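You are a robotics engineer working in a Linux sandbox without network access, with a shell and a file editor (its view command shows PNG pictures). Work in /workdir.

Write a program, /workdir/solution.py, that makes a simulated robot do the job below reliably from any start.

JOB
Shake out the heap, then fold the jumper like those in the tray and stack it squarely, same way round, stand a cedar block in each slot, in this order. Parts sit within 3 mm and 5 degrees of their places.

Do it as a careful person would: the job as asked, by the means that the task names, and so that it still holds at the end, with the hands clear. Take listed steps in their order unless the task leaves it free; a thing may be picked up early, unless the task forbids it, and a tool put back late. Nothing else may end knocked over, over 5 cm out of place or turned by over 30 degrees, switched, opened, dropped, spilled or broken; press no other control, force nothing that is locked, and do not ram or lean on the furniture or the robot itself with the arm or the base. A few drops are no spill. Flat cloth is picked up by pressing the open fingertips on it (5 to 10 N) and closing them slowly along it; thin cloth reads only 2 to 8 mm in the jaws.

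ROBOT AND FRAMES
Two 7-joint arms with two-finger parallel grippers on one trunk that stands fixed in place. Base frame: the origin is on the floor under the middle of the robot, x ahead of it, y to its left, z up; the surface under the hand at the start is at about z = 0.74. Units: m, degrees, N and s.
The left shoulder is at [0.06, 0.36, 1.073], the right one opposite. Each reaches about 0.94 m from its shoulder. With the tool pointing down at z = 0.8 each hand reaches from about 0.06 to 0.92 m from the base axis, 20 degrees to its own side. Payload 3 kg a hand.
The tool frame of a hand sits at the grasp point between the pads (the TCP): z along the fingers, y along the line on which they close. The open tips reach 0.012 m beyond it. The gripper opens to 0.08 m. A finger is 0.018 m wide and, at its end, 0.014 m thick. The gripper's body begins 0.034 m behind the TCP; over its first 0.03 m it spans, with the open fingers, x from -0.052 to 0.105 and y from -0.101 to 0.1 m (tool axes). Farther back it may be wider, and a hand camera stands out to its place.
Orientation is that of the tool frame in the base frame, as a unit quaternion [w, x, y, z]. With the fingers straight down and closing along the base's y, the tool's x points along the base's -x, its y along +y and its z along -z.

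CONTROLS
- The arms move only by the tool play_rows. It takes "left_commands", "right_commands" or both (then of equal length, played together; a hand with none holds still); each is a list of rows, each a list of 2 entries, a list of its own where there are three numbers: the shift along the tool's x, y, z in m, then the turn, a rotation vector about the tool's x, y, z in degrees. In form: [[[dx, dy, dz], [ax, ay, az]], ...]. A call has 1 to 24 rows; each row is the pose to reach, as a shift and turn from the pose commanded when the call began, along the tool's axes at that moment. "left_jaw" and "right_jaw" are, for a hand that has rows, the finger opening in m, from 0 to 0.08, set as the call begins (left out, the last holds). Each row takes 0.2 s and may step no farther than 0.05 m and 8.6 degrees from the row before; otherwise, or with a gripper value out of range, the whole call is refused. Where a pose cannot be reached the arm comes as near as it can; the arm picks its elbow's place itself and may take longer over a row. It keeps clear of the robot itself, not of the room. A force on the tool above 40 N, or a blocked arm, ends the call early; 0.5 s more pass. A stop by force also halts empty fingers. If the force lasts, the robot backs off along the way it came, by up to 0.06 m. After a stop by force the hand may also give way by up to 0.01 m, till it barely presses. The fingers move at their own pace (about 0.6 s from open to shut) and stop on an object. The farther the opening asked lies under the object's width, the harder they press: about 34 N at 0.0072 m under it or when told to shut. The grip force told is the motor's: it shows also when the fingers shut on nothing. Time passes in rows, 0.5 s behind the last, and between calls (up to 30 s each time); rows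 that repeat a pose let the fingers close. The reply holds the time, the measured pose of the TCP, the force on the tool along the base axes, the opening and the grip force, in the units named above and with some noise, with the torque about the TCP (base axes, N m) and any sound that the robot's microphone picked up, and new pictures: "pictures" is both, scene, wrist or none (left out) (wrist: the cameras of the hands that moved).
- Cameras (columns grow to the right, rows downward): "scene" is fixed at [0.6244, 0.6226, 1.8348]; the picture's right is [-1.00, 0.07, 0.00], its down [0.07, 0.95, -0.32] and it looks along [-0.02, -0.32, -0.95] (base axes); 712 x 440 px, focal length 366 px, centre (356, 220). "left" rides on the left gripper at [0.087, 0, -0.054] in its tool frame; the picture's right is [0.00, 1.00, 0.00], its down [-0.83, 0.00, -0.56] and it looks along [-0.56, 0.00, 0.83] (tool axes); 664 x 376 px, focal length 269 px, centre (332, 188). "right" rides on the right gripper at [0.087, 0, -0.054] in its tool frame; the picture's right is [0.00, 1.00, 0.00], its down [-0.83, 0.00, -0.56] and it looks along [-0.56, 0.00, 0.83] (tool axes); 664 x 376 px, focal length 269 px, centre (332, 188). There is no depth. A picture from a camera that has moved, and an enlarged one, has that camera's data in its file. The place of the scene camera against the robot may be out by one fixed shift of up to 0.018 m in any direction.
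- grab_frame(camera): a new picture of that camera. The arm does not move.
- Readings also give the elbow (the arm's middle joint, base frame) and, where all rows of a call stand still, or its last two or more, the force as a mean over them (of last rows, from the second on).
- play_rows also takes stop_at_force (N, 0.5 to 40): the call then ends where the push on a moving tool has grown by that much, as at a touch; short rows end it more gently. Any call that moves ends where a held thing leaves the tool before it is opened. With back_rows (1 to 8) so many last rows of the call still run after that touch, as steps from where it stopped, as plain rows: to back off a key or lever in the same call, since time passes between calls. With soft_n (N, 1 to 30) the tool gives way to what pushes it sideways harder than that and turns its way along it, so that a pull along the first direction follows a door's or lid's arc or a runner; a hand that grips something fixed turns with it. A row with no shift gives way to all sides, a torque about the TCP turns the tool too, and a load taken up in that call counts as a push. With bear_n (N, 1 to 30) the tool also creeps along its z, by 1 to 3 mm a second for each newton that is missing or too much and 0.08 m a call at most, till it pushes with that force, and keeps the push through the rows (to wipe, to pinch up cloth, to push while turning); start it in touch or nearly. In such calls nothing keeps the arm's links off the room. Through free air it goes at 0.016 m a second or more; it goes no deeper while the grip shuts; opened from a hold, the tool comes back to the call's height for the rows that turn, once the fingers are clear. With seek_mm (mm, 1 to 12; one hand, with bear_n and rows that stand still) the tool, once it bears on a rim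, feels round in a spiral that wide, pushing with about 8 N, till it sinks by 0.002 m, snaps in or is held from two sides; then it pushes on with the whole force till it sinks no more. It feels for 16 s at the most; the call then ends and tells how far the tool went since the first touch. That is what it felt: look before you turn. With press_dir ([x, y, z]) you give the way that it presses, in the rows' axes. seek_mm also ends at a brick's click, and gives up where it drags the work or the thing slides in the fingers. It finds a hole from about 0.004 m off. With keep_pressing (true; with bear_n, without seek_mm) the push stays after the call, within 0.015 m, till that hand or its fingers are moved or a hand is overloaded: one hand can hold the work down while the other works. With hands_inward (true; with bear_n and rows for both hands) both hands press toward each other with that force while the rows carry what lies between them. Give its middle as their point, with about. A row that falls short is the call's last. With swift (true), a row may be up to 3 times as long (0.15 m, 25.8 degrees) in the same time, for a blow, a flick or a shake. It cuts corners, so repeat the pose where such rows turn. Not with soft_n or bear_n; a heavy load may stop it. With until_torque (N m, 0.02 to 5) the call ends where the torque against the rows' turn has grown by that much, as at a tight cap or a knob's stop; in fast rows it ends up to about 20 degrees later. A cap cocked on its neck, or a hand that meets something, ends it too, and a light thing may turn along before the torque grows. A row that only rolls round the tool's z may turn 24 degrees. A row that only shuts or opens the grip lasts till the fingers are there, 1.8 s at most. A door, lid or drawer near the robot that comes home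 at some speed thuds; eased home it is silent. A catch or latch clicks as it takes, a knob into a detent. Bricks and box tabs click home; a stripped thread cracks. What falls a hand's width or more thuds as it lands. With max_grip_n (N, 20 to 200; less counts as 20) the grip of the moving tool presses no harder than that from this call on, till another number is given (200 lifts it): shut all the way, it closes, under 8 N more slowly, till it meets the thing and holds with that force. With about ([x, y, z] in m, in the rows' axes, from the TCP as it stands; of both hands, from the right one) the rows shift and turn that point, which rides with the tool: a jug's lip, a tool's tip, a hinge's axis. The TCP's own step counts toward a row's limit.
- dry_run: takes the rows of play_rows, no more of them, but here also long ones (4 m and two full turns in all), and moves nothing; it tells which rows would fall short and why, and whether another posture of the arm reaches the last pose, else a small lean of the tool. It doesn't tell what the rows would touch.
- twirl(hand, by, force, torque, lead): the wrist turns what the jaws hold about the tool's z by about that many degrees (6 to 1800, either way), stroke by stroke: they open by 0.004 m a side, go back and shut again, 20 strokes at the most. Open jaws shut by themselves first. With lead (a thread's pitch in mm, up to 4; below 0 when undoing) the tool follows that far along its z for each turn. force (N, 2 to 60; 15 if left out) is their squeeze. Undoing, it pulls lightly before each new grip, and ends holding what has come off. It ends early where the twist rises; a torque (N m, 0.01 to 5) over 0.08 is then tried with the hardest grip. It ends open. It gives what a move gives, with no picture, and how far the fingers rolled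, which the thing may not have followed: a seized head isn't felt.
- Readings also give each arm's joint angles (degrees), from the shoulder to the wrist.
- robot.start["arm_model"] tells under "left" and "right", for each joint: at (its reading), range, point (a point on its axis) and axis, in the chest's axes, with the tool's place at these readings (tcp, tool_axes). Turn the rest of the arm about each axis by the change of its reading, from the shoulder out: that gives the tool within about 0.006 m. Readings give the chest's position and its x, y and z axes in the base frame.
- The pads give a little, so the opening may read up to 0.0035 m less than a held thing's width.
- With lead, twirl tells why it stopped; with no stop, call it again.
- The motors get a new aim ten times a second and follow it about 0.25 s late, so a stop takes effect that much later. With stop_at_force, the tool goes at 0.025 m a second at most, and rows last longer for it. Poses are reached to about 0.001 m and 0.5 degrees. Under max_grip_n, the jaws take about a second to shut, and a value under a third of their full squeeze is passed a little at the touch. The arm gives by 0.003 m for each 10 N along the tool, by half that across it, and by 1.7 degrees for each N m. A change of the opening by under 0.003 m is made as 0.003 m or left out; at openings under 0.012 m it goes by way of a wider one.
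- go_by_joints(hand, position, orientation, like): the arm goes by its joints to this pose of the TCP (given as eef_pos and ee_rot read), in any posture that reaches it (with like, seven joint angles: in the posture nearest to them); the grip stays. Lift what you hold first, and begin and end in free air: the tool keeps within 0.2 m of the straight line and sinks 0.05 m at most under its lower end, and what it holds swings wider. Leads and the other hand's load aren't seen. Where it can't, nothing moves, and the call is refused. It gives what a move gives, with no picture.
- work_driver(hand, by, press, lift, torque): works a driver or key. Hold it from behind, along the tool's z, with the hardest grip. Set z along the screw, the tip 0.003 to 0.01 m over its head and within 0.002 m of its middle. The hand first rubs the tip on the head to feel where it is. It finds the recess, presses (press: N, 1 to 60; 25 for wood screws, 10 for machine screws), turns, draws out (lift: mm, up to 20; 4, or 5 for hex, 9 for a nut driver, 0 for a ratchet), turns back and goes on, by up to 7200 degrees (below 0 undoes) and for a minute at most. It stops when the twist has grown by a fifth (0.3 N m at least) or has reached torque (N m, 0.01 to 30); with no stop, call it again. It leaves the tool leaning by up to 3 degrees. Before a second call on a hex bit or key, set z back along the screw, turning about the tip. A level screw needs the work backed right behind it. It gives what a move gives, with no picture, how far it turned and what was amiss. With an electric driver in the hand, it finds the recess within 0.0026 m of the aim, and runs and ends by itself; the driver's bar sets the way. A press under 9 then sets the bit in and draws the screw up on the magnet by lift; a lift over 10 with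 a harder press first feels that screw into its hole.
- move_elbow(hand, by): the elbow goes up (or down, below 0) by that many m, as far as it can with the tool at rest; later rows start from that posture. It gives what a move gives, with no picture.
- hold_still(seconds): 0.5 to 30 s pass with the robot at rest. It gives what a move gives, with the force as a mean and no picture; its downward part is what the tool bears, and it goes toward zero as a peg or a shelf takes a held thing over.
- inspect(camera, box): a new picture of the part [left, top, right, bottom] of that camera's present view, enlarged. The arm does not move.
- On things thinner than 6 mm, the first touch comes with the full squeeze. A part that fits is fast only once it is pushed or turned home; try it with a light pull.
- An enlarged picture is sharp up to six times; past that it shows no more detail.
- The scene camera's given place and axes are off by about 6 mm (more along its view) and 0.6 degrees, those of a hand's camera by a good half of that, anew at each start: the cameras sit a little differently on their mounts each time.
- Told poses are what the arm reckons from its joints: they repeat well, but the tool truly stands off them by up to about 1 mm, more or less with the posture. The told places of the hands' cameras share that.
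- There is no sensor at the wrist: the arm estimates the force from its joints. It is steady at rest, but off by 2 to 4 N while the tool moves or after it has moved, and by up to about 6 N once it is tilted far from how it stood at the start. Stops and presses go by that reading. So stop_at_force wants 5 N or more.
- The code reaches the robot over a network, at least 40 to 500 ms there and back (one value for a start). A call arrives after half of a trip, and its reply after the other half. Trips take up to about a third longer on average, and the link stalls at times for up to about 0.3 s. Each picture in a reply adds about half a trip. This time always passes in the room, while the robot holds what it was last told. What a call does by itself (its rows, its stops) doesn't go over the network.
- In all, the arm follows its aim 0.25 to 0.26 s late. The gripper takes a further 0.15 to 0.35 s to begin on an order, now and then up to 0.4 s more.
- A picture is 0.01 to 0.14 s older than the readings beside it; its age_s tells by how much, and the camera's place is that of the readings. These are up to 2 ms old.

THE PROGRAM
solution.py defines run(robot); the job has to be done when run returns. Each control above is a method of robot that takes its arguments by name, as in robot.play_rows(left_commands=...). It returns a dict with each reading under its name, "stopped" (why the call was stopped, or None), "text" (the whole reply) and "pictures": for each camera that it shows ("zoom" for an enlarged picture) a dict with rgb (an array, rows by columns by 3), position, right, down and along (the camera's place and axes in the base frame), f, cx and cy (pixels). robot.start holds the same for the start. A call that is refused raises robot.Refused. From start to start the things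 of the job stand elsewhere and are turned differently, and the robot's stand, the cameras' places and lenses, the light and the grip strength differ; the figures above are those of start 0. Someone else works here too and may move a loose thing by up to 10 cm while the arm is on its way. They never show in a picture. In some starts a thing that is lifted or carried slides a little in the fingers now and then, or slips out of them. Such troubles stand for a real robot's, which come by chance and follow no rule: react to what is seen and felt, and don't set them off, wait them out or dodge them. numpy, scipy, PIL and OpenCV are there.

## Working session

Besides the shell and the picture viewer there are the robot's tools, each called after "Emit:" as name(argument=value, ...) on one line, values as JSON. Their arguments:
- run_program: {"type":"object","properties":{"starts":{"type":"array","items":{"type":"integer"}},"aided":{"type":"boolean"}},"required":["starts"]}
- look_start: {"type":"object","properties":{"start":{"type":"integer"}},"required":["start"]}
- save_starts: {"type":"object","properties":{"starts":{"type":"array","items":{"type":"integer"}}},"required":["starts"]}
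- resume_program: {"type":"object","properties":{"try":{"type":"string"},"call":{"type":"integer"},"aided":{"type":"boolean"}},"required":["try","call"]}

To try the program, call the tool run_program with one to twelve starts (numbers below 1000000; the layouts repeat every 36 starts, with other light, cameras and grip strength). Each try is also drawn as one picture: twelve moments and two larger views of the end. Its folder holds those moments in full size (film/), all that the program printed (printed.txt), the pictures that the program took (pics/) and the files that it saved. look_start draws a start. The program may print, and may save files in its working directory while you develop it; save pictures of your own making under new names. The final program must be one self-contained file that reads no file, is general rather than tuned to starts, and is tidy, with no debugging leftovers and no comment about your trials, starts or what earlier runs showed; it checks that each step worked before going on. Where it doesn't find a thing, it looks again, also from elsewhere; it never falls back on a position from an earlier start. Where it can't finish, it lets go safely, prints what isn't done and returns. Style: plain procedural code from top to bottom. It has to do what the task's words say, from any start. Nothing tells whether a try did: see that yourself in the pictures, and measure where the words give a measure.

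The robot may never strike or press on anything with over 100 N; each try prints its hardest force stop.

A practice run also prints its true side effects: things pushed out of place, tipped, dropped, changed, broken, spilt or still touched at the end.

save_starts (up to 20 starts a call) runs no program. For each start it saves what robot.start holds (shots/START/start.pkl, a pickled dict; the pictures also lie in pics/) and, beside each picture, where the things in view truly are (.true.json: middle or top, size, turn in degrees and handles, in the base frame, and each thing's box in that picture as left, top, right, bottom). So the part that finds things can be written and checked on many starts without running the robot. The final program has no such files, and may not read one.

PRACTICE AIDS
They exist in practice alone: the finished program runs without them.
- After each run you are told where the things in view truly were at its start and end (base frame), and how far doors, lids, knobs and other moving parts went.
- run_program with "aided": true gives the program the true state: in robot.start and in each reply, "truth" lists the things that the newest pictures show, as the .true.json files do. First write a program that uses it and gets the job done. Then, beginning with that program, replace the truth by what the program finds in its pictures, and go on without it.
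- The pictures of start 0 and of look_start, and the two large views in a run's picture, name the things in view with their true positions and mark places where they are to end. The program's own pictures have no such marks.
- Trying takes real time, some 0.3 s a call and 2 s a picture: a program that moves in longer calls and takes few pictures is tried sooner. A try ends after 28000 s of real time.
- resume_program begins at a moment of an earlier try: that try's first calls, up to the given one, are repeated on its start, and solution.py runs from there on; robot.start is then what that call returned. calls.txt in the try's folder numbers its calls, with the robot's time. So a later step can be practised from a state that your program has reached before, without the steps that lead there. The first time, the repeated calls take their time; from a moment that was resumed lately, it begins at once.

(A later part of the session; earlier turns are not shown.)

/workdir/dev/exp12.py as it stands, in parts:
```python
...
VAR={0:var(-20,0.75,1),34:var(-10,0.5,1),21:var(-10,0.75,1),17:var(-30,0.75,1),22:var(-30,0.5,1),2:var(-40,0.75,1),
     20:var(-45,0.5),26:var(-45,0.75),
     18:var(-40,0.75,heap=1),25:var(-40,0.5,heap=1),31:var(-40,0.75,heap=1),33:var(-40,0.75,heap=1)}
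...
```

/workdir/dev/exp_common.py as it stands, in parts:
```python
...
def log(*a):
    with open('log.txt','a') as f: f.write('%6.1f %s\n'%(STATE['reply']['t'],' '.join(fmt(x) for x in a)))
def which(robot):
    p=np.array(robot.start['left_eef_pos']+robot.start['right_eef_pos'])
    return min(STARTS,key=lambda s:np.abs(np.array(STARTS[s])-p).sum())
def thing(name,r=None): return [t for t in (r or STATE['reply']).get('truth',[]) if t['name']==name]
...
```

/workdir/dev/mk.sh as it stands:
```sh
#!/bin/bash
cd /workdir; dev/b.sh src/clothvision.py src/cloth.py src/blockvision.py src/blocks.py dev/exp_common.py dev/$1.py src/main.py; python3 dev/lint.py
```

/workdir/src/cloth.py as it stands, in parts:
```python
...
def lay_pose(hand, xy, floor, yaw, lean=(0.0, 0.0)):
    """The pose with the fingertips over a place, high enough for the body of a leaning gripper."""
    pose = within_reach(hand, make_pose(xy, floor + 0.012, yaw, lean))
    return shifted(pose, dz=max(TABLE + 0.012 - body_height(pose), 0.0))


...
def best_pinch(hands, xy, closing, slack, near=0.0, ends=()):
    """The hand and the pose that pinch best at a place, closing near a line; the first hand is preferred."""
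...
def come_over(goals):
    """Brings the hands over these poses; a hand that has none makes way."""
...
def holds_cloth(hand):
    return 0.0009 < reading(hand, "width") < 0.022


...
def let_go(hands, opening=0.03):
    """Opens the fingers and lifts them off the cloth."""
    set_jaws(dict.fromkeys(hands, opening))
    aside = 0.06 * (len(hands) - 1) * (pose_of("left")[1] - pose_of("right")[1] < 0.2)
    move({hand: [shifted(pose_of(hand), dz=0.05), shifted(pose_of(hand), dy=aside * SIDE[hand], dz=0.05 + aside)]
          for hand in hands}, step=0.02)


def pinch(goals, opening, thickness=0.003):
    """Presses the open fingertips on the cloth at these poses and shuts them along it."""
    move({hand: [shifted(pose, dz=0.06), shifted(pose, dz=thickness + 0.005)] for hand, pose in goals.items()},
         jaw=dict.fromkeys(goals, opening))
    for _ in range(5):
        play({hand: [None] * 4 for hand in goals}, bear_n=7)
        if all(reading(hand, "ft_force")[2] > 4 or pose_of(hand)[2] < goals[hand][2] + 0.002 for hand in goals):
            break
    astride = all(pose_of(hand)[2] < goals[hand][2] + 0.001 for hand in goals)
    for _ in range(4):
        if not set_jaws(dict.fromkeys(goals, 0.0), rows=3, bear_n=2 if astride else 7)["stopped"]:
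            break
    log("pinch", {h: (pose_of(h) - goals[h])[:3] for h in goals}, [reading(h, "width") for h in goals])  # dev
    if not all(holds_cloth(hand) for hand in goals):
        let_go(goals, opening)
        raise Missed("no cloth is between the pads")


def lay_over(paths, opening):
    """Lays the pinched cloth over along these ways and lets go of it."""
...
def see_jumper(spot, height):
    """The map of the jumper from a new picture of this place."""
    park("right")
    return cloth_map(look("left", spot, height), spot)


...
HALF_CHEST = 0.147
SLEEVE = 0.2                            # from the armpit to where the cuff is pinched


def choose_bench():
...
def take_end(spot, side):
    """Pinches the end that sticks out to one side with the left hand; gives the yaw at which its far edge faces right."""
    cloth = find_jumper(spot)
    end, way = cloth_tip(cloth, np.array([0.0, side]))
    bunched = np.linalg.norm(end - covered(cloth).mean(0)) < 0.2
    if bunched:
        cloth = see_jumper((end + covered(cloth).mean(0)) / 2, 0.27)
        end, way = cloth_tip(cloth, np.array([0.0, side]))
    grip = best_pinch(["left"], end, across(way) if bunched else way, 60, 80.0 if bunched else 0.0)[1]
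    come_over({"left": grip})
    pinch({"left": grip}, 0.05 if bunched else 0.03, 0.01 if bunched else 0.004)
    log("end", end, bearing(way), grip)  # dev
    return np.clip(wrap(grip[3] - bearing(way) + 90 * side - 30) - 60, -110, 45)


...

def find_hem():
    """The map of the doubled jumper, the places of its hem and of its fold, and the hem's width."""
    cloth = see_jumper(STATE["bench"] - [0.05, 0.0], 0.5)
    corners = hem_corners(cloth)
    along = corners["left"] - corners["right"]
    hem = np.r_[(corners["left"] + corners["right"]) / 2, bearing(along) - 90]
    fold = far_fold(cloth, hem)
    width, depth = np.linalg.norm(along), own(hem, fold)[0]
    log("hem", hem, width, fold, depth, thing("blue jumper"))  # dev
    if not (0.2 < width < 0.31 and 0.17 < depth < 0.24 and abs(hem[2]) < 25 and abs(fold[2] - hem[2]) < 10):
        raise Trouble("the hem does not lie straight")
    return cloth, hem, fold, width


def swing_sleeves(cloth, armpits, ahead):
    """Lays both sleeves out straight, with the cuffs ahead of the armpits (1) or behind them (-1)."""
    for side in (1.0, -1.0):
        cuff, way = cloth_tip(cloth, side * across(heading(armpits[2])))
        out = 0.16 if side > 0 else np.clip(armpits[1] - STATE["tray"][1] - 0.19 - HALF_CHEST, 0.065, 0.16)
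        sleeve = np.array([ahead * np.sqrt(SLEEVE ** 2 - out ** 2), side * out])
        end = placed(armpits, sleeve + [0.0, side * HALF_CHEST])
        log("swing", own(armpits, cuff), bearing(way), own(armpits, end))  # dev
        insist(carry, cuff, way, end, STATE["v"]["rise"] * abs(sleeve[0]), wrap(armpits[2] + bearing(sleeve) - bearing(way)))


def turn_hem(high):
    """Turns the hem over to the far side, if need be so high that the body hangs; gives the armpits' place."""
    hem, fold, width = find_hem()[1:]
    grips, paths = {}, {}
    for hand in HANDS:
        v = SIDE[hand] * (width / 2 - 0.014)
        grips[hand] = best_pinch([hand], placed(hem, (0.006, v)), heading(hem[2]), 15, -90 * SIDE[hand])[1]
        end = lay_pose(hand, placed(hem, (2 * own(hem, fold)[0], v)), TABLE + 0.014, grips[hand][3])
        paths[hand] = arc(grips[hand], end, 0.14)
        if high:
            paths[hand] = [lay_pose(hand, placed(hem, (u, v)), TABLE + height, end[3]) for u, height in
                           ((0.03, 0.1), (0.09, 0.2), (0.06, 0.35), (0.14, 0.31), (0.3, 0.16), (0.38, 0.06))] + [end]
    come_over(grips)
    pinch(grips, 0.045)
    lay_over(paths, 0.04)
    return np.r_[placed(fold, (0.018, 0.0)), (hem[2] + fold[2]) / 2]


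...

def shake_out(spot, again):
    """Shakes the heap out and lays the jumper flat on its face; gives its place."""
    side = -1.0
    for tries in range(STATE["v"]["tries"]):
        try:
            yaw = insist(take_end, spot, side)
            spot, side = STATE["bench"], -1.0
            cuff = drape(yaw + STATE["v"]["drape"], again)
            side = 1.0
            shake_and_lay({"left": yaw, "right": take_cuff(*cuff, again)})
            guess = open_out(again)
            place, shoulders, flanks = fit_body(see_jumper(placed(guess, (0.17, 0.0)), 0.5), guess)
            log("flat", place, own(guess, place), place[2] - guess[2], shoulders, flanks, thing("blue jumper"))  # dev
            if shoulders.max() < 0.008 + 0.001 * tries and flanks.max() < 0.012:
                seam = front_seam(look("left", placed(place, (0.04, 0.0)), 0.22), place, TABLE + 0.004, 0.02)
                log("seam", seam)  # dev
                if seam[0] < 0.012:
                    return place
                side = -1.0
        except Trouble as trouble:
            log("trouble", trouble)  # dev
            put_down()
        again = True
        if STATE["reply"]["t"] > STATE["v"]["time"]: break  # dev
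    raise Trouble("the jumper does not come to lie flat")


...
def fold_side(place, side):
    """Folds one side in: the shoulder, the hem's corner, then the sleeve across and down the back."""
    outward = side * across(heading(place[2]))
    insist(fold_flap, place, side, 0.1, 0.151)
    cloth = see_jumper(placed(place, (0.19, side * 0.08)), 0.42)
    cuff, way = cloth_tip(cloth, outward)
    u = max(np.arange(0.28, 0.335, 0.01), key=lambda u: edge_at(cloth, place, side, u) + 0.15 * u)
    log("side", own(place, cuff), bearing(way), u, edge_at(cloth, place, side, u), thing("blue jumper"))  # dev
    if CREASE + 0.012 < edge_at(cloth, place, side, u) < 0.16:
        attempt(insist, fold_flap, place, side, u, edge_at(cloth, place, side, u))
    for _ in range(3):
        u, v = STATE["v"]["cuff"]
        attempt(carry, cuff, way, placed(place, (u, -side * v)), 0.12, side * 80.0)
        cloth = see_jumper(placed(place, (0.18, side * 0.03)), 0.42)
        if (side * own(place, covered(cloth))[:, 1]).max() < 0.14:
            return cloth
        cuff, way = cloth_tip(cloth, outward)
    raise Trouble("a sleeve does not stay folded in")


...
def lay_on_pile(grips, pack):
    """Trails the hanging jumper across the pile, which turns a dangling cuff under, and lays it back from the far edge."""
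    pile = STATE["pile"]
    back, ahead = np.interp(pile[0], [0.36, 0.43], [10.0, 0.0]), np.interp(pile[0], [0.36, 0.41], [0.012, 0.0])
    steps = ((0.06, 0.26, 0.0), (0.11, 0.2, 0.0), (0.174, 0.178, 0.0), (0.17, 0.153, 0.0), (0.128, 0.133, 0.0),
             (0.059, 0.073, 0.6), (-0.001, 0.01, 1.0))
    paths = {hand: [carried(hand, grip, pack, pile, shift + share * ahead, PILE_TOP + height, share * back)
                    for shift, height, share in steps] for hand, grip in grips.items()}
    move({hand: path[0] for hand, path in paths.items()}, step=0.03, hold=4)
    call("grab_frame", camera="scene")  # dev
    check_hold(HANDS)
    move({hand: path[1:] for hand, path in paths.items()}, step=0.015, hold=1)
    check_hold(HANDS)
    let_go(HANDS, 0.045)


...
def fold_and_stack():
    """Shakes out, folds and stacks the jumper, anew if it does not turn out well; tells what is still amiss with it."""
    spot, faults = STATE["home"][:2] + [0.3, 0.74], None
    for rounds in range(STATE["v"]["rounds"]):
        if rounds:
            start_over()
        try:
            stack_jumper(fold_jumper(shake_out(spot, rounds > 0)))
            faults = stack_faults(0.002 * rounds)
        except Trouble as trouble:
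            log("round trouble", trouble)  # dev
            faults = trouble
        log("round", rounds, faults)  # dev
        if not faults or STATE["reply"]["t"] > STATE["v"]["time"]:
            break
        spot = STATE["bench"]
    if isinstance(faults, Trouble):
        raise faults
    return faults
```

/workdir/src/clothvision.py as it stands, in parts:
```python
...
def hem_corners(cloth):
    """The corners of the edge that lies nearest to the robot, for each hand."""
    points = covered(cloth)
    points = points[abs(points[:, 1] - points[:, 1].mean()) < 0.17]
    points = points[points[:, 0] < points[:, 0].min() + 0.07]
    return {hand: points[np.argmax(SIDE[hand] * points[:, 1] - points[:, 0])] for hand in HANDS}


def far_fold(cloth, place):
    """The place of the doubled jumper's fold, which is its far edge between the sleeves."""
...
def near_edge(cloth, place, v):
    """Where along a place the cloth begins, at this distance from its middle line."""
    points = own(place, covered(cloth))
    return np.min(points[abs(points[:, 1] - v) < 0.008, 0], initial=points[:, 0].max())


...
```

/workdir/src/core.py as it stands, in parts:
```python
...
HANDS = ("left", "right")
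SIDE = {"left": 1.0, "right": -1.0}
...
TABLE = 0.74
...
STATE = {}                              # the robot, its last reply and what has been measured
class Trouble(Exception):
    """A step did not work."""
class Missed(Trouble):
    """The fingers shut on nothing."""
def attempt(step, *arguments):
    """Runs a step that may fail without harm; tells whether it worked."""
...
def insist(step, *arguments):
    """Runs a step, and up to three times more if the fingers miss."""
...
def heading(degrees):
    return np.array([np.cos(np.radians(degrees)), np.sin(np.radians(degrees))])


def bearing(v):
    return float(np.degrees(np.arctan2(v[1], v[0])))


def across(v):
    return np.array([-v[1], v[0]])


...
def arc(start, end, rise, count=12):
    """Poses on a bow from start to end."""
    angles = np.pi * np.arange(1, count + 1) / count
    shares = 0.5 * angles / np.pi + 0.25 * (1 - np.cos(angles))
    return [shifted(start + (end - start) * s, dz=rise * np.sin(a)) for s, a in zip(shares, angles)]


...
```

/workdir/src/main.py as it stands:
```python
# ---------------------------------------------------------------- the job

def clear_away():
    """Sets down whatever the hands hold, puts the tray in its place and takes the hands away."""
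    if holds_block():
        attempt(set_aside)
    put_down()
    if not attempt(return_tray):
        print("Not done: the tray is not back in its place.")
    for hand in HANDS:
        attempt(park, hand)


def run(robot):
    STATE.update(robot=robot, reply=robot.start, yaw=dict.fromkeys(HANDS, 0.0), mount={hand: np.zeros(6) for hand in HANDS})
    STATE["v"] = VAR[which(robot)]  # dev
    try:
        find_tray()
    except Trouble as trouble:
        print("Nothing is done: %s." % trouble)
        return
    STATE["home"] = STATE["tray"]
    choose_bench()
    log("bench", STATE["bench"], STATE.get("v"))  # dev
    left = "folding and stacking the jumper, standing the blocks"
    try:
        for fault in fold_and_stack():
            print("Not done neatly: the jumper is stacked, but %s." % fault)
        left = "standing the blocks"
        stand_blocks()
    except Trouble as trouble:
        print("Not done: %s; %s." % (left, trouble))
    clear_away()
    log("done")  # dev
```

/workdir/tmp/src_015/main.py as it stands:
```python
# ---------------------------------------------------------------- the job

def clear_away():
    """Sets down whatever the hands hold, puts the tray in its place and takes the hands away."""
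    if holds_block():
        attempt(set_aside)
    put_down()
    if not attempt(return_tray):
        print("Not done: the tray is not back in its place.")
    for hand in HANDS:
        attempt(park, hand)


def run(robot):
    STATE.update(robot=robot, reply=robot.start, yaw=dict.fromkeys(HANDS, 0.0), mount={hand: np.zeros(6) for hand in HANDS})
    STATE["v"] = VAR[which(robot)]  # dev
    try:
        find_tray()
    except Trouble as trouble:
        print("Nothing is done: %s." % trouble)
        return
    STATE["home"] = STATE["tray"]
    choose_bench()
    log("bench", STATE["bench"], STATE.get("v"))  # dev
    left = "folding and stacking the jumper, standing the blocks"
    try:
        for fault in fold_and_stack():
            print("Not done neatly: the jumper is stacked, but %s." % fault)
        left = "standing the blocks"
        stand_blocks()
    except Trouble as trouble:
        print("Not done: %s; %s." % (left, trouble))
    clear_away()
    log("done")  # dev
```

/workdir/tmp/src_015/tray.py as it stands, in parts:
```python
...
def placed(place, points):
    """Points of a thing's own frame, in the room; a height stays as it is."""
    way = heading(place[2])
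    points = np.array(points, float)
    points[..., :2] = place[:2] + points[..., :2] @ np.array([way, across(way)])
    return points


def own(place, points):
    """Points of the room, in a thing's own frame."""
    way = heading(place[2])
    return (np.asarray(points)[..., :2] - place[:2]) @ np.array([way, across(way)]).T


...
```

```bash
cd /workdir && cp -r src tmp/src_016 && python3 - <<'E'
import re
s=open('src/cloth.py').read()
def rep(a,b,n=1):
    global s
    assert s.count(a)==n,(a,s.count(a))
    s=s.replace(a,b)
# 1 pile
rep("(0.059, 0.073, 0.6), (-0.001, 0.01, 1.0))","(0.059, 0.075, 0.6), (-0.001, 0.019, 1.0))")
# 2 misses
rep('''    """Presses the open fingertips on the cloth at these poses and shuts them along it."""
''','''    """Presses the open fingertips on the cloth at these poses and shuts them along it; after a miss they open wider."""
    opening = min(opening + 0.007 * STATE["misses"], 0.064)
''')
rep('''    if not all(holds_cloth(hand) for hand in goals):
        let_go(goals, opening)
        raise Missed("no cloth is between the pads")
''','''    if not all(holds_cloth(hand) for hand in goals):
        STATE["misses"] += 1
        let_go(goals, opening)
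        raise Missed("no cloth is between the pads")
    STATE["misses"] = 0
''')
rep('''    """Pinches the end that sticks out to one side with the left hand; gives the yaw at which its far edge faces right."""
''','''    """Pinches the end that sticks out to one side with the left hand, farther in after each miss.
    Gives the yaw at which the end's far edge faces right."""
''')
rep('''    grip = best_pinch(["left"], end, across(way) if bunched else way, 60, 80.0 if bunched else 0.0)[1]
    come_over({"left": grip})
    pinch({"left": grip}, 0.05 if bunched else 0.03, 0.01 if bunched else 0.004)
''','''    inward = (0.016 if bunched else 0.005) * min(STATE["misses"], 4)
    grip = best_pinch(["left"], end - inward * way, across(way) if bunched else way, 60, 80.0 if bunched else 0.0)[1]
    come_over({"left": grip})
    pinch({"left": grip}, 0.05 if bunched else 0.03, 0.01 + 0.7 * inward if bunched else 0.004)
''')
# 4 hem
a=s.index('def find_hem():'); b=s.index('def swing_sleeves')
s=s[:a]+'''def find_hem():
    """The map of the doubled jumper, the place of its hem and the hem's width."""
    cloth = see_jumper(STATE["bench"] - [0.05, 0.0], 0.5)
    corners = hem_corners(cloth)
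    along = corners["left"] - corners["right"]
    hem, width = np.r_[(corners["left"] + corners["right"]) / 2, bearing(along) - 90], np.linalg.norm(along)
    log("hem", hem, width, thing("blue jumper"))  # dev
    if not (0.2 < width < 0.31 and abs(hem[2]) < 25):
        raise Trouble("the hem does not lie straight")
    return cloth, hem, width


'''+s[b:]
rep('STATE["v"]["rise"] * abs(sleeve[0])','0.7 * abs(sleeve[0])')
a=s.index('def turn_hem(high):'); b=s.index('def shake_out')
s=s[:a]+'''def turn_hem(depth, high):
    """Turns the hem over a fold that lies this deep, if need be so high that the body hangs; gives the armpits' place."""
    _, hem, width = find_hem()
    grips, paths = {}, {}
    for hand in HANDS:
        v = SIDE[hand] * (width / 2 - 0.014)
        grips[hand] = best_pinch([hand], placed(hem, (0.006, v)), heading(hem[2]), 15, -90 * SIDE[hand])[1]
        end = lay_pose(hand, placed(hem, (2 * depth, v)), TABLE + 0.014, grips[hand][3])
        paths[hand] = arc(grips[hand], end, 0.14)
        if high:
            paths[hand] = [lay_pose(hand, placed(hem, (u, v)), TABLE + height, end[3]) for u, height in
                           ((0.02, 0.1), (0.07, 0.2), (0.025, 0.35), (0.105, 0.31), (0.28, 0.16), (0.38, 0.06))] + [end]
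    come_over(grips)
    pinch(grips, 0.045)
    lay_over(paths, 0.04)
    return np.r_[placed(hem, (depth + 0.018, 0.0)), hem[2]]


def open_out(again):
    """Opens the doubled jumper; gives the place that it should then have. Where a shoulder may lie twisted,
    the body is hung from its hem, with the sleeves laid back so that they are not dragged."""
    cloth, hem, _ = find_hem()
    fold = far_fold(cloth, hem)
    depth, skew = own(hem, fold)[0], fold[2] - hem[2]
    log("fold", depth, skew)  # dev
    if not (0.17 < depth < 0.24 and abs(skew) < 10):
        raise Trouble("the jumper does not lie doubled at its armpits")
    twisted = max(near_edge(cloth, fold, v) for v in (-0.17, 0.17)) > -0.05
    log("twisted", twisted)  # dev
    again = again or STATE["v"].get("high")  # dev
    if twisted or again:
        swing_sleeves(cloth, fold, -1.0)
        armpits = insist(turn_hem, depth, True)
        swing_sleeves(see_jumper(armpits, 0.5), armpits, 1.0)
    else:
        armpits = insist(turn_hem, depth, False) + [0.0, 0.0, skew / 2]
    return np.r_[placed(armpits, (-0.136, 0.0)), armpits[2]]


'''+s[b:]
rep('for tries in range(STATE["v"]["tries"]):','for tries in range(8):')
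rep('yaw + STATE["v"]["drape"]','yaw - 25')
rep('''        if STATE["reply"]["t"] > STATE["v"]["time"]: break  # dev
''','''        if STATE["reply"]["t"] > LAST_SHAKE:
            break
''')
rep('''SLEEVE = 0.2                            # from the armpit to where the cuff is pinched
''','''SLEEVE = 0.2                            # from the armpit to where the cuff is pinched
LAST_ROUND, LAST_SHAKE = 1400.0, 2000.0 # the times after which neither is begun anew
''')
rep('''        u, v = STATE["v"]["cuff"]
        attempt(carry, cuff, way, placed(place, (u, -side * v)), 0.12, side * 80.0)''','''        attempt(carry, cuff, way, placed(place, (0.3, -side * 0.02)), 0.12, side * 80.0)''')
rep('range(STATE["v"]["rounds"])','range(4)')
rep('STATE["reply"]["t"] > STATE["v"]["time"]:','STATE["reply"]["t"] > LAST_ROUND:')
open('src/cloth.py','w').write(s)
s=open('src/main.py').read()
rep('''    STATE.update(robot=robot, reply=robot.start, yaw=dict.fromkeys(HANDS, 0.0), mount={hand: np.zeros(6) for hand in HANDS})
    STATE["v"] = VAR[which(robot)]  # dev''','''    STATE.update(robot=robot, reply=robot.start, misses=0, yaw=dict.fromkeys(HANDS, 0.0),
                 mount={hand: np.zeros(6) for hand in HANDS})
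    STATE["v"] = VAR.get(which(robot), {})  # dev''')
open('src/main.py','w').write(s)
E
cat dev/build.py; grep -n 'STATE\["v"\]' src/*.py; ls runs | tail -15; cat runs/016_start2/log.txt | cut -c1-200 | tail -30
```

```text
import sys,pickle,json,re
ST={};TR={}
for s in range(36):
    d=pickle.load(open(f'/workdir/shots/{s}/start.pkl','rb')); ST[s]=d['left_eef_pos']+d['right_eef_pos']
    T={t['name']:t for c in ['scene','left','right'] for t in json.load(open(f'/workdir/shots/{s}/pics/000_{c}.true.json'))['things']}
    if 'woollens tray' in T: TR[s]=T['woollens tray']['centre'][:2]
    elif 'cedar block board' in T: c=T['cedar block board']['centre']; TR[s]=[round(c[0]-0.26,3),round(c[1]-0.01,3)]
final='--final' in sys.argv
t=''.join(open(f).read().rstrip()+'\n\n\n' for f in sys.argv[1:] if not f.startswith('--')).replace('__STARTS__',repr(ST)).replace('__TRAYS__',repr(TR))
if final: t=''.join(l for l in t.splitlines(True) if not l.rstrip().endswith('# dev'))
open('/workdir/solution.py','w').write(t.rstrip()+'\n'); compile(t,'s','exec')
src/cloth.py:279:    again = again or STATE["v"].get("high")  # dev
src/main.py:17:    STATE["v"] = VAR.get(which(robot), {})  # dev
015_start30
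015_start34
015_start9
016_start0
016_start17
016_start18
016_start2
016_start20
016_start21
016_start22
016_start25
016_start26
016_start31
016_start33
016_start34
  91.2 swing [0.1322, -0.3362] -43.2756 [-0.12, -0.307]
 101.5 pinch {right: [0.0004, -0.0001, 0.0029]} [0.0027]
 114.1 hem [0.347, 0.1133, -1.3972] 0.2461 [0.5514, 0.1083, -5.9029] 0.2045 [{name: blue jumper, centre: [0.4830, 0.1040, 0.7470], corners: [[0.3860, -0.1950, 0.7430], [0.5130, -0.1710, 0.7460], [0.49
 124.5 pinch {left: [0.0003, -0.0005, 0.0026], right: [0.0008, 0.0014, 0.0025]} [0.0024, 0.0027]
 141.9 swing [-0.1548, 0.2232] 130.0767 [0.12, 0.307]
 150.1 pinch {left: [0.0014, -0.0003, 0.0031]} [0.0027]
 155.5 swing [-0.135, -0.2792] -120.9832 [0.12, -0.307]
 170.3 pinch {right: [0.0007, 0.0017, 0.0037]} [0.0029]
 182.9 flat [0.4325, 0.0821, 5.6998] [0.001, -0.033] 9.3498 [0.0015, 0.0024] [0.0016, 0.0016] [{name: blue jumper, centre: [0.6090, 0.0980, 0.7460], corners: [[0.4520, -0.0230, 0.7410], [0.6730, -0.22
 185.3 seam [-0.0042, [0.007, 0.01]]
 196.8 pinch {left: [0.0009, -0.0018, 0.0039]} [0.0036]
 203.3 side [0.2204, 0.2396] 76.6678 0.3300 0.1037 [{name: blue jumper, centre: [0.6020, 0.0750, 0.7470], corners: [[0.4330, 0.0480, 0.7530], [0.6730, -0.2270, 0.7430], [0.7890, 0.1940, 0.7420], [0.61
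 209.8 pinch {left: [0.0012, -0.0004, 0.0028]} [0.0025]
 221.4 pinch {left: [0.0004, -0.0012, 0.0022]} [0.0028]
 241.2 pinch {left: [0.0005, -0.0006, 0.0025]} [0.0036]
 248.0 side [0.178, -0.2199] -49.8962 0.3000 0.1269 [{name: blue jumper, centre: [0.6090, 0.0790, 0.7500], corners: [[0.4450, -0.0020, 0.7490], [0.6550, -0.1230, 0.7470], [0.7870, 0.1910, 0.7490], [0.
 254.0 pinch {left: [0.002, 0.0001, 0.0026]} [0.0029]
 269.8 pinch {left: [0.0009, -0.0015, 0.0024]} [0.0038]
 278.1 tuck 0.1082 -1.0000 0.0700 [189.0, 192.0, 192.0, 190.0, 192.0, 193.0, 192.0, 191.0, 188.0, 184.0, 183.0, 182.0, 183.0, 183.0, 182.0, 181.0, 178.0, 177.0, 167.0, 161.0] [{name: blue jumper, cent
 285.7 pinch {left: [0.0014, -0.0007, 0.0052]} [0.0021]
 291.9 tuck 0.0947 -1.0000 0.2700 [166.0, 165.0, 168.0, 173.0, 177.0, 181.0, 182.0, 181.0, 177.0, 177.0, 178.0, 182.0, 183.0, 182.0, 180.0, 178.0, 178.0, 175.0, 167.0, 163.0] [{name: blue jumper, cent
 293.0 strip [-0.0037, -0.0161] 2.2259 0.3600 [166.0, 165.0, 169.0, 174.0, 176.0, 180.0, 181.0, 180.0, 178.0, 176.0, 177.0, 182.0, 182.0, 182.0, 182.0, 181.0, 179.0, 177.0, 170.0, 164.0]
 305.8 pinch {left: [0.0021, -0.0028, 0.0045], right: [0.0012, 0.0032, 0.0029]} [0.0039, 0.0034]
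 321.6 check tray [0.4341, -0.46, -0.1001] 299 [0.4089, -0.4577, 0.0]
 321.6 pile [0.4089, -0.4577, 0.0] [{name: folded jumper, centre: [0.4060, -0.4580, 0.7860], size: [0.1840, 0.1830, 0.0260], yaw: -89.0000, tilt: 0, foot_top_z: [0.7740, 0.7990]}, {name: folded jumper
 326.8 pack [0.687, 0.106, 12.308] [0.1793, 0.2104] 0.8620 [{name: blue jumper, centre: [0.6780, 0.1040, 0.7560], corners: [[0.6110, 0.1840, 0.7520], [0.6260, 0.0010, 0.7570], [0.7740, 0.0410, 0.7550]
 341.4 pinch {left: [0.0023, -0.0023, 0.0137], right: [0.0035, 0.0049, 0.0098]} [0.0095, 0.0095]
 378.6 stack 0.0350 -0.0070 -0.0180 0.0179 [0.0540, 0.0040, -0.0140, 0.0120] [{name: blue jumper, centre: [0.4010, -0.4580, 0.8050], corners: [[0.3280, -0.5440, 0.7780], [0.4630, -0.5600, 0.8020], [0.
 378.6 round 0 [it reaches over the pile's edge]
 386.1 done
```

```bash
cd /workdir && for s in 2 0 17 21 22 26 34; do echo == $s; grep -n "lay_on_pile" runs/016_start$s/trace.txt | cut -c1-420 | sed 's/q\[[^]]*\]//g'; done
```

```text
== 2
162:162  346.8 move<lay_on_pile<stack_jumper n11 {} | l [0.542, -0.11, 1.059, -84, 3, -17] F[-1.4, 0.3, -0.9] w0.0090  | r [0.544, -0.243, 1.059, 96, -2, 15] F[0.3, 0.9, -0.4] w0.0091   
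163:163  350.4 move<lay_on_pile<stack_jumper n15 {} | l [0.408, -0.39, 1.071, -90, 2, -20] F[-1.1, 0.4, -0.9] w0.0090  | r [0.397, -0.524, 1.071, 90, 0, 15] F[-0.8, 0.9, -1.2] w0.0090   
164:164  353.9 move<lay_on_pile<stack_jumper n14 {} | l [0.491, -0.391, 0.95, -90, 6, -26] F[-1.3, -0.3, -1.7] w0.0090  | r [0.479, -0.525, 0.949, 90, 0, 15] F[0.2, -0.3, -1.1] w0.0090   
165:165  357.3 move<lay_on_pile<stack_jumper n14 {} | l [0.352, -0.39, 0.828, -90, -2, -16] F[4.1, -0.8, 8.6] w0.0090  | r [0.338, -0.525, 0.825, 90, -3, 15] F[2.6, 1.1, 7.6] w0.0092   
166:166  358.5 move<lay_on_pile<stack_jumper n2 {} | l [0.343, -0.393, 0.825, -90, -3, -15] F[-7.6, 0.5, 15.9] w0.0087  | r [0.334, -0.525, 0.822, 90, -3, 15] F[-8.2, -0.2, 16.1] w0.0090   
167:167  359.5 move<lay_on_pile<stack_jumper n2 {} | l [0.352, -0.391, 0.822, -90, -3, -15] F[-4.4, -1.6, 15.8] w0.0085  | r [0.339, -0.525, 0.818, 90, -3, 15] F[-1.1, 1.4, 5.7] w0.0090   
168:168  362.5 set_jaws<let_go<lay_on_pile n1 {'left_jaw': 0.045, 'right_jaw': 0.045} | l [0.35, -0.392, 0.826, -90, -3, -15] F[-2.1, 0.5, 1.3] w0.0444  | r [0.338, -0.525, 0.82, 90, -3, 15] F[-1.5, -0.3, 0.3] w0.0449   
169:169  364.4 move<let_go<lay_on_pile n7 {} | l [0.354, -0.329, 0.921, -90, -3, -14] F[0.0, -0.8, -1.2] w0.0447  | r [0.339, -0.584, 0.926, 90, -3, 15] F[-0.1, 0.5, -0.5] w0.0449   
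170:170  365.2 move<let_go<lay_on_pile n1 {} | l [0.35, -0.333, 0.935, -90, -2, -15] F[0.2, -0.1, -1.5] w0.0447  | r [0.338, -0.585, 0.93, 90, -3, 15] F[-0.5, 0.0, -1.6] w0.0449   
== 0
206:206  468.9 move<lay_on_pile<stack_jumper n21 {} | l [0.394, 0.011, 1.072, -90, 0, -15] F[-2.5, -5.6, -0.4] w0.0101  | r [0.388, -0.126, 1.072, 45, 0, 15] F[1.1, 7.8, -0.4] w0.0105   
207:207  472.5 move<lay_on_pile<stack_jumper n14 {} | l [0.478, 0.01, 0.949, -90, 0, -14] F[-2.5, -7.0, 0.8] w0.0101  | r [0.469, -0.126, 0.95, 45, 0, 15] F[0.9, 7.8, 1.6] w0.0105   
208:208  475.9 move<lay_on_pile<stack_jumper n14 {} | l [0.339, 0.01, 0.823, -90, -3, -16] F[0.3, -6.1, 4.9] w0.0101  | r [0.33, -0.127, 0.824, 45, -3, 15] F[3.2, 7.7, 4.6] w0.0105   
209:209  478.2 set_jaws<let_go<lay_on_pile n1 {'left_jaw': 0.045, 'right_jaw': 0.045} | l [0.339, 0.008, 0.824, -90, -2, -16] F[-2.1, 0.8, 2.7] w0.0449  | r [0.331, -0.126, 0.824, 45, -3, 15] F[0.1, 1.6, 0.4] w0.0443   
210:210  480.6 move<let_go<lay_on_pile n7 {} | l [0.34, 0.072, 0.931, -90, -3, -15] F[-2.8, -0.3, 2.3] w0.0449  | r [0.33, -0.188, 0.932, 45, -6, 13] F[0.4, 0.7, 0.2] w0.0445   
== 17
141:141  349.1 move<lay_on_pile<stack_jumper n23 {} | l [0.448, -0.242, 1.073, -90, 0, -15] F[1.9, -3.6, -2.5] w0.0106  | r [0.451, -0.376, 1.07, 90, 0, 15] F[-0.7, 2.3, -2.5] w0.0120   
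142:142  353.0 move<lay_on_pile<stack_jumper n14 {} | l [0.525, -0.241, 0.949, -90, 0, -15] F[2.1, -4.1, -1.1] w0.0106  | r [0.532, -0.376, 0.949, 90, 0, 15] F[-0.3, 1.0, -1.9] w0.0120   
143:143  356.6 move<lay_on_pile<stack_jumper n14 {} | l [0.386, -0.244, 0.824, -90, 0, -15] F[3.9, -2.6, -0.6] w0.0108  | r [0.393, -0.377, 0.824, 90, 0, 15] F[1.9, 0.1, 4.3] w0.0120   
144:144  358.9 set_jaws<let_go<lay_on_pile n1 {'left_jaw': 0.045, 'right_jaw': 0.045} | l [0.386, -0.244, 0.825, -90, 0, -15] F[1.0, 0.5, 1.2] w0.0446  | r [0.393, -0.377, 0.825, 90, 1, 15] F[-1.6, -1.1, -0.6] w0.0448   
145:145  361.0 move<let_go<lay_on_pile n7 {} | l [0.386, -0.182, 0.931, -90, 0, -15] F[3.1, -1.2, -1.8] w0.0448  | r [0.394, -0.437, 0.932, 90, 0, 15] F[-0.9, -0.9, -2.4] w0.0448   
== 21
161:161  427.5 move<lay_on_pile<stack_jumper n20 {} | l [0.363, -0.339, 1.072, -90, 0, -15] F[1.4, -1.8, -2.1] w0.0139  | r [0.346, -0.471, 1.072, 90, 0, 15] F[-0.7, 1.1, -0.1] w0.0081   
162:162  431.6 move<lay_on_pile<stack_jumper n13 {} | l [0.454, -0.34, 0.954, -90, 0, -15] F[0.8, -2.7, -1.7] w0.0139  | r [0.437, -0.474, 0.954, 90, 0, 15] F[0.3, 0.9, 0.6] w0.0081   
163:163  435.3 move<lay_on_pile<stack_jumper n14 {} | l [0.315, -0.339, 0.826, -90, -10, -15] F[3.5, -1.9, 4.0] w0.0139  | r [0.298, -0.474, 0.822, 90, -9, 15] F[1.5, 3.2, 4.4] w0.0081   
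164:164  437.8 set_jaws<let_go<lay_on_pile n1 {'left_jaw': 0.045, 'right_jaw': 0.045} | l [0.316, -0.34, 0.827, -90, -9, -15] F[-0.6, 0.3, 0.7] w0.0447  | r [0.297, -0.474, 0.824, 90, -9, 15] F[-3.5, 0.4, 4.1] w0.0447   
165:165  440.1 move<let_go<lay_on_pile n7 {} | l [0.316, -0.278, 0.933, -90, -10, -15] F[0.6, -1.3, -1.3] w0.0449  | r [0.299, -0.533, 0.931, 90, -10, 15] F[-0.7, -2.5, -0.7] w0.0452   
== 22
144:144  343.7 move<lay_on_pile<stack_jumper n24 {} | l [0.449, -0.293, 1.071, -90, 0, -15] F[0.1, -0.4, 1.7] w0.0104  | r [0.447, -0.426, 1.07, 90, 0, 15] F[0.3, 1.6, -1.1] w0.0095   
145:145  347.8 move<lay_on_pile<stack_jumper n14 {} | l [0.526, -0.292, 0.949, -90, 0, -15] F[-0.6, -1.7, 1.0] w0.0105  | r [0.526, -0.427, 0.949, 90, 0, 15] F[0.3, 0.0, -2.3] w0.0095   
146:146  351.4 move<lay_on_pile<stack_jumper n14 {} | l [0.388, -0.293, 0.828, -90, 0, -15] F[4.3, 0.7, 8.7] w0.0105  | r [0.388, -0.426, 0.823, 90, 0, 15] F[2.1, -1.8, 3.2] w0.0095   
147:147  352.6 move<lay_on_pile<stack_jumper n2 {} | l [0.388, -0.293, 0.826, -90, 0, -15] F[4.3, -0.7, 16.6] w0.0105  | r [0.387, -0.427, 0.822, 90, 0, 15] F[1.3, 0.5, 5.9] w0.0095   
148:148  355.7 set_jaws<let_go<lay_on_pile n1 {'left_jaw': 0.045, 'right_jaw': 0.045} | l [0.389, -0.293, 0.83, -90, 1, -15] F[-3.0, 1.3, 0.9] w0.0444  | r [0.388, -0.427, 0.823, 90, 0, 15] F[-0.4, -3.5, 0.4] w0.0445   
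149:149  358.1 move<let_go<lay_on_pile n7 {} | l [0.388, -0.234, 0.926, -90, 0, -14] F[-2.5, -0.6, -1.7] w0.0445  | r [0.387, -0.487, 0.93, 90, 0, 15] F[-0.7, -0.6, -0.9] w0.0445   
150:150  359.1 move<let_go<lay_on_pile n1 {} | l [0.389, -0.234, 0.94, -90, 1, -16] F[-1.4, 0.6, -0.1] w0.0445  | r [0.389, -0.487, 0.932, 90, 0, 15] F[-0.4, -1.3, -1.0] w0.0445   
== 26
110:110  256.2 move<lay_on_pile<stack_jumper n22 {} | l [0.398, -0.191, 1.072, -90, 0, -15] F[-1.3, -1.2, -0.8] w0.0116  | r [0.392, -0.324, 1.072, 90, 0, 15] F[2.8, -0.5, -0.6] w0.0105   
111:111  259.9 move<lay_on_pile<stack_jumper n14 {} | l [0.478, -0.192, 0.95, -90, 0, -15] F[0.4, -0.9, -0.8] w0.0116  | r [0.473, -0.326, 0.95, 90, 0, 15] F[1.4, 2.1, 0.4] w0.0105   
112:112  263.4 move<lay_on_pile<stack_jumper n14 {} | l [0.338, -0.192, 0.825, -90, -2, -15] F[3.7, -0.9, 8.1] w0.0116  | r [0.334, -0.327, 0.825, 90, -13, 14] F[5.7, 3.1, 9.7] w0.0105   
113:113  266.1 set_jaws<let_go<lay_on_pile n1 {'left_jaw': 0.045, 'right_jaw': 0.045} | l [0.338, -0.192, 0.828, -90, -2, -15] F[-1.3, 0.1, 1.5] w0.0452  | r [0.334, -0.328, 0.828, 90, -12, 14] F[-3.2, 1.1, 7.9] w0.0439   
114:114  268.1 move<let_go<lay_on_pile n7 {} | l [0.34, -0.132, 0.931, -90, -3, -15] F[0.3, -0.8, -0.9] w0.0456  | r [0.334, -0.387, 0.932, 90, -14, 14] F[1.3, 1.7, -0.1] w0.0445   
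== 34
142:142  364.9 move<lay_on_pile<stack_jumper n22 {} | l [0.401, -0.092, 1.072, -89, 0, -15] F[1.2, -5.7, -0.6] w0.0104  | r [0.403, -0.227, 1.07, 76, 0, 15] F[1.5, 4.8, 1.3] w0.0079   
143:143  368.9 move<lay_on_pile<stack_jumper n14 {} | l [0.478, -0.091, 0.95, -89, 0, -15] F[1.1, -6.5, 0.6] w0.0104  | r [0.481, -0.226, 0.95, 76, 0, 15] F[1.5, 4.1, -0.3] w0.0079   
144:144  372.4 move<lay_on_pile<stack_jumper n14 {} | l [0.342, -0.094, 0.824, -89, -2, -15] F[3.9, -5.1, 6.4] w0.0106  | r [0.343, -0.228, 0.823, 76, -7, 13] F[2.5, 1.5, 4.1] w0.0077   
145:145  375.0 set_jaws<let_go<lay_on_pile n1 {'left_jaw': 0.045, 'right_jaw': 0.045} | l [0.343, -0.095, 0.826, -89, -2, -15] F[-0.6, -2.2, 0.6] w0.0445  | r [0.343, -0.228, 0.825, 76, -6, 13] F[-1.3, -0.6, 3.3] w0.0443   
146:146  377.9 move<let_go<lay_on_pile n7 {} | l [0.342, -0.033, 0.93, -89, -3, -15] F[0.9, -1.4, -0.2] w0.0446  | r [0.344, -0.289, 0.93, 76, -9, 13] F[0.8, 0.5, -1.0] w0.0446   
```

```bash
cd /workdir && sed -i 's/(-0.001, 0.019, 1.0))/(-0.001, 0.02, 1.0))/' src/cloth.py && cat > dev/exp13.py <<'E'
VAR={}
LAST_ROUND,LAST_SHAKE=600.0,800.0
E
dev/mk.sh exp13 && for r in 013 014 015 016; do ls runs | grep "^$r" | sed 's/.*start//' | tr '\n' ' '; echo; done; python3 dev/dry.py 0 2 20 21 2>&1 | tail -20
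```

```text
unused ['json', 'rep', 'time']
0 1 13 15 17 2 21 22 28 30 34 9 
0 1 13 15 17 2 21 22 28 30 34 9 
0 1 13 15 17 2 21 22 28 30 34 9 
0 17 18 2 20 21 22 25 26 31 33 34 
Traceback (most recent call last):
  File "/workdir/dev/dry.py", line 42, in <module>
    if 'VAR' in G and st not in G['VAR']: G['VAR'][st]=list(G['VAR'].values())[0]
                                                       ~~~~~~~~~~~~~~~~~~~~~~~^^^
IndexError: list index out of range
```

```bash
cd /workdir && sed -i "/^    if 'VAR' in G and st not in/d" dev/dry.py && python3 dev/dry.py 0 2 20 21 2>&1 | tail -20; tail -30 tmp/log.txt | cut -c1-150
```

```text
== 0 0.432 -0.06
Not done neatly: the jumper is stacked, but its collar does not show in the middle.
   335 calls; lookl:24/0/145/27 drapel:26/0/104/44 lookr:24/0/205/61 turn_heml:30/0/27/52 turn_hemr:24/0/12/137 shake_outr:23/0/94/88 fold_flapl:23/0/54/95 fold_in_halfr:39/0/12/143 put_downr:23/0/285/88 open_outr:23/0/94/88
== 2 0.432 -0.46
Not done neatly: the jumper is stacked, but its collar does not show in the middle.
   339 calls; lookl:24/0/145/40 drapel:52/0/105/29 lookr:24/0/205/88 fold_flapl:23/0/53/74 lay_on_pilel:32/0/93/139 put_downr:23/0/285/129
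== 20 0.382 -0.46
Not done neatly: the jumper is stacked, but its collar does not show in the middle.
   341 calls; lookl:24/0/145/40 drapel:52/0/104/28 lookr:24/0/201/84 fold_flapl:23/0/53/74 lay_on_pilel:23/0/87/136 put_downr:23/0/285/129
== 21 0.382 -0.71
Not done neatly: the jumper is stacked, but its collar does not show in the middle.
   341 calls; lookl:24/0/136/28 drapel:66/0/72/88 lookr:24/0/201/91 fold_flapl:23/0/51/64 put_downr:23/0/285/142
 443.9 twisted False
 443.9 swing [0.1109, 0.2833] 40.4462 [-0.12, 0.307]
 458.6 pinch {left: [0.0, 0.0, 0.008]} [0.003]
 464.7 swing [0.1116, -0.2844] -39.7968 [-0.12, -0.307]
 483.9 pinch {right: [0.0, 0.0, 0.008]} [0.003]
 498.0 hem [0.31, -0.11, 0.0] 0.2560 [{name: blue jumper, centre: [0.6830, 0.0620, 0.7660], corners: [[0.5800, 0.1380, 0.7440], [0.5770, 0.0560, 0.746
 515.7 pinch {left: [0.0, 0.0, 0.008], right: [0.0, 0.0, 0.008]} [0.003, 0.003]
 534.1 swing [-0.1229, 0.2984] 117.9513 [0.12, 0.307]
 548.8 pinch {left: [0.0, 0.0, 0.008]} [0.003]
 554.5 swing [-0.1227, -0.3031] -116.9186 [0.12, -0.307]
 573.7 pinch {right: [0.0, 0.0, 0.008]} [0.003]
 587.4 flat [0.398, -0.111, 0.0] [-0.002, -0.001] 0.0000 [0.0009, 0.0008] [0.0012, 0.0012] [{name: blue jumper, centre: [0.6830, 0.0620, 0.7660], corn
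 589.9 seam [0.0000, [0, 0]]
 605.7 pinch {left: [0.0, 0.0, 0.008]} [0.003]
 612.9 side [0.1655, 0.2516] 63.4182 0.3300 0.1200 [{name: blue jumper, centre: [0.6830, 0.0620, 0.7660], corners: [[0.5800, 0.1380, 0.7440], [0.5770,
 627.6 pinch {left: [0.0, 0.0, 0.008]} [0.003]
 648.1 pinch {left: [0.0, 0.0, 0.008]} [0.003]
 672.2 pinch {left: [0.0, 0.0, 0.008]} [0.003]
 679.4 side [0.1656, -0.2515] -63.3636 0.3300 0.1200 [{name: blue jumper, centre: [0.6830, 0.0620, 0.7660], corners: [[0.5800, 0.1380, 0.7440], [0.577
 697.1 pinch {right: [0.0, 0.0, 0.008]} [0.003]
 717.6 pinch {right: [0.0, 0.0, 0.008]} [0.003]
 732.1 tuck 0.0900 1.0000 0.3300 [180.0, 180.0, 180.0, 180.0, 180.0, 180.0, 180.0, 180.0, 180.0, 180.0, 180.0, 180.0, 180.0, 180.0, 180.0, 180.0, 180.
 733.6 strip [-0.014, 0.0] -0.0000 0.3520 [180.0, 180.0, 180.0, 180.0, 180.0, 180.0, 180.0, 180.0, 180.0, 180.0, 180.0, 180.0, 180.0, 180.0, 180.0, 18
 751.3 pinch {left: [0.0, -0.0, 0.013], right: [0.0, 0.0, 0.013]} [0.003, 0.003]
 762.3 pile [0.356, -0.41, 0.0] [{name: folded jumper, centre: [0.3560, -0.7080, 0.7860], size: [0.1840, 0.1830, 0.0260], yaw: -89.0000, tilt: 0, foot
 770.1 pack [0.646, -0.111, -0.0] [0.178, 0.182] 1.0000 [{name: blue jumper, centre: [0.6830, 0.0620, 0.7660], corners: [[0.5800, 0.1380, 0.7440], [0.
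 787.8 pinch {left: [0.0, -0.0, 0.021], right: [0.0, 0.0, 0.021]} [0.003, 0.003]
 819.9 stack 0.0000 0 0 0.0000 [0.0000, 0.0000, 0.0000, 0.0000] [{name: blue jumper, centre: [0.6830, 0.0620, 0.7660], corners: [[0.5800, 0.1380, 0.74
 819.9 round 1 [its collar does not show in the middle]
 831.1 done
```

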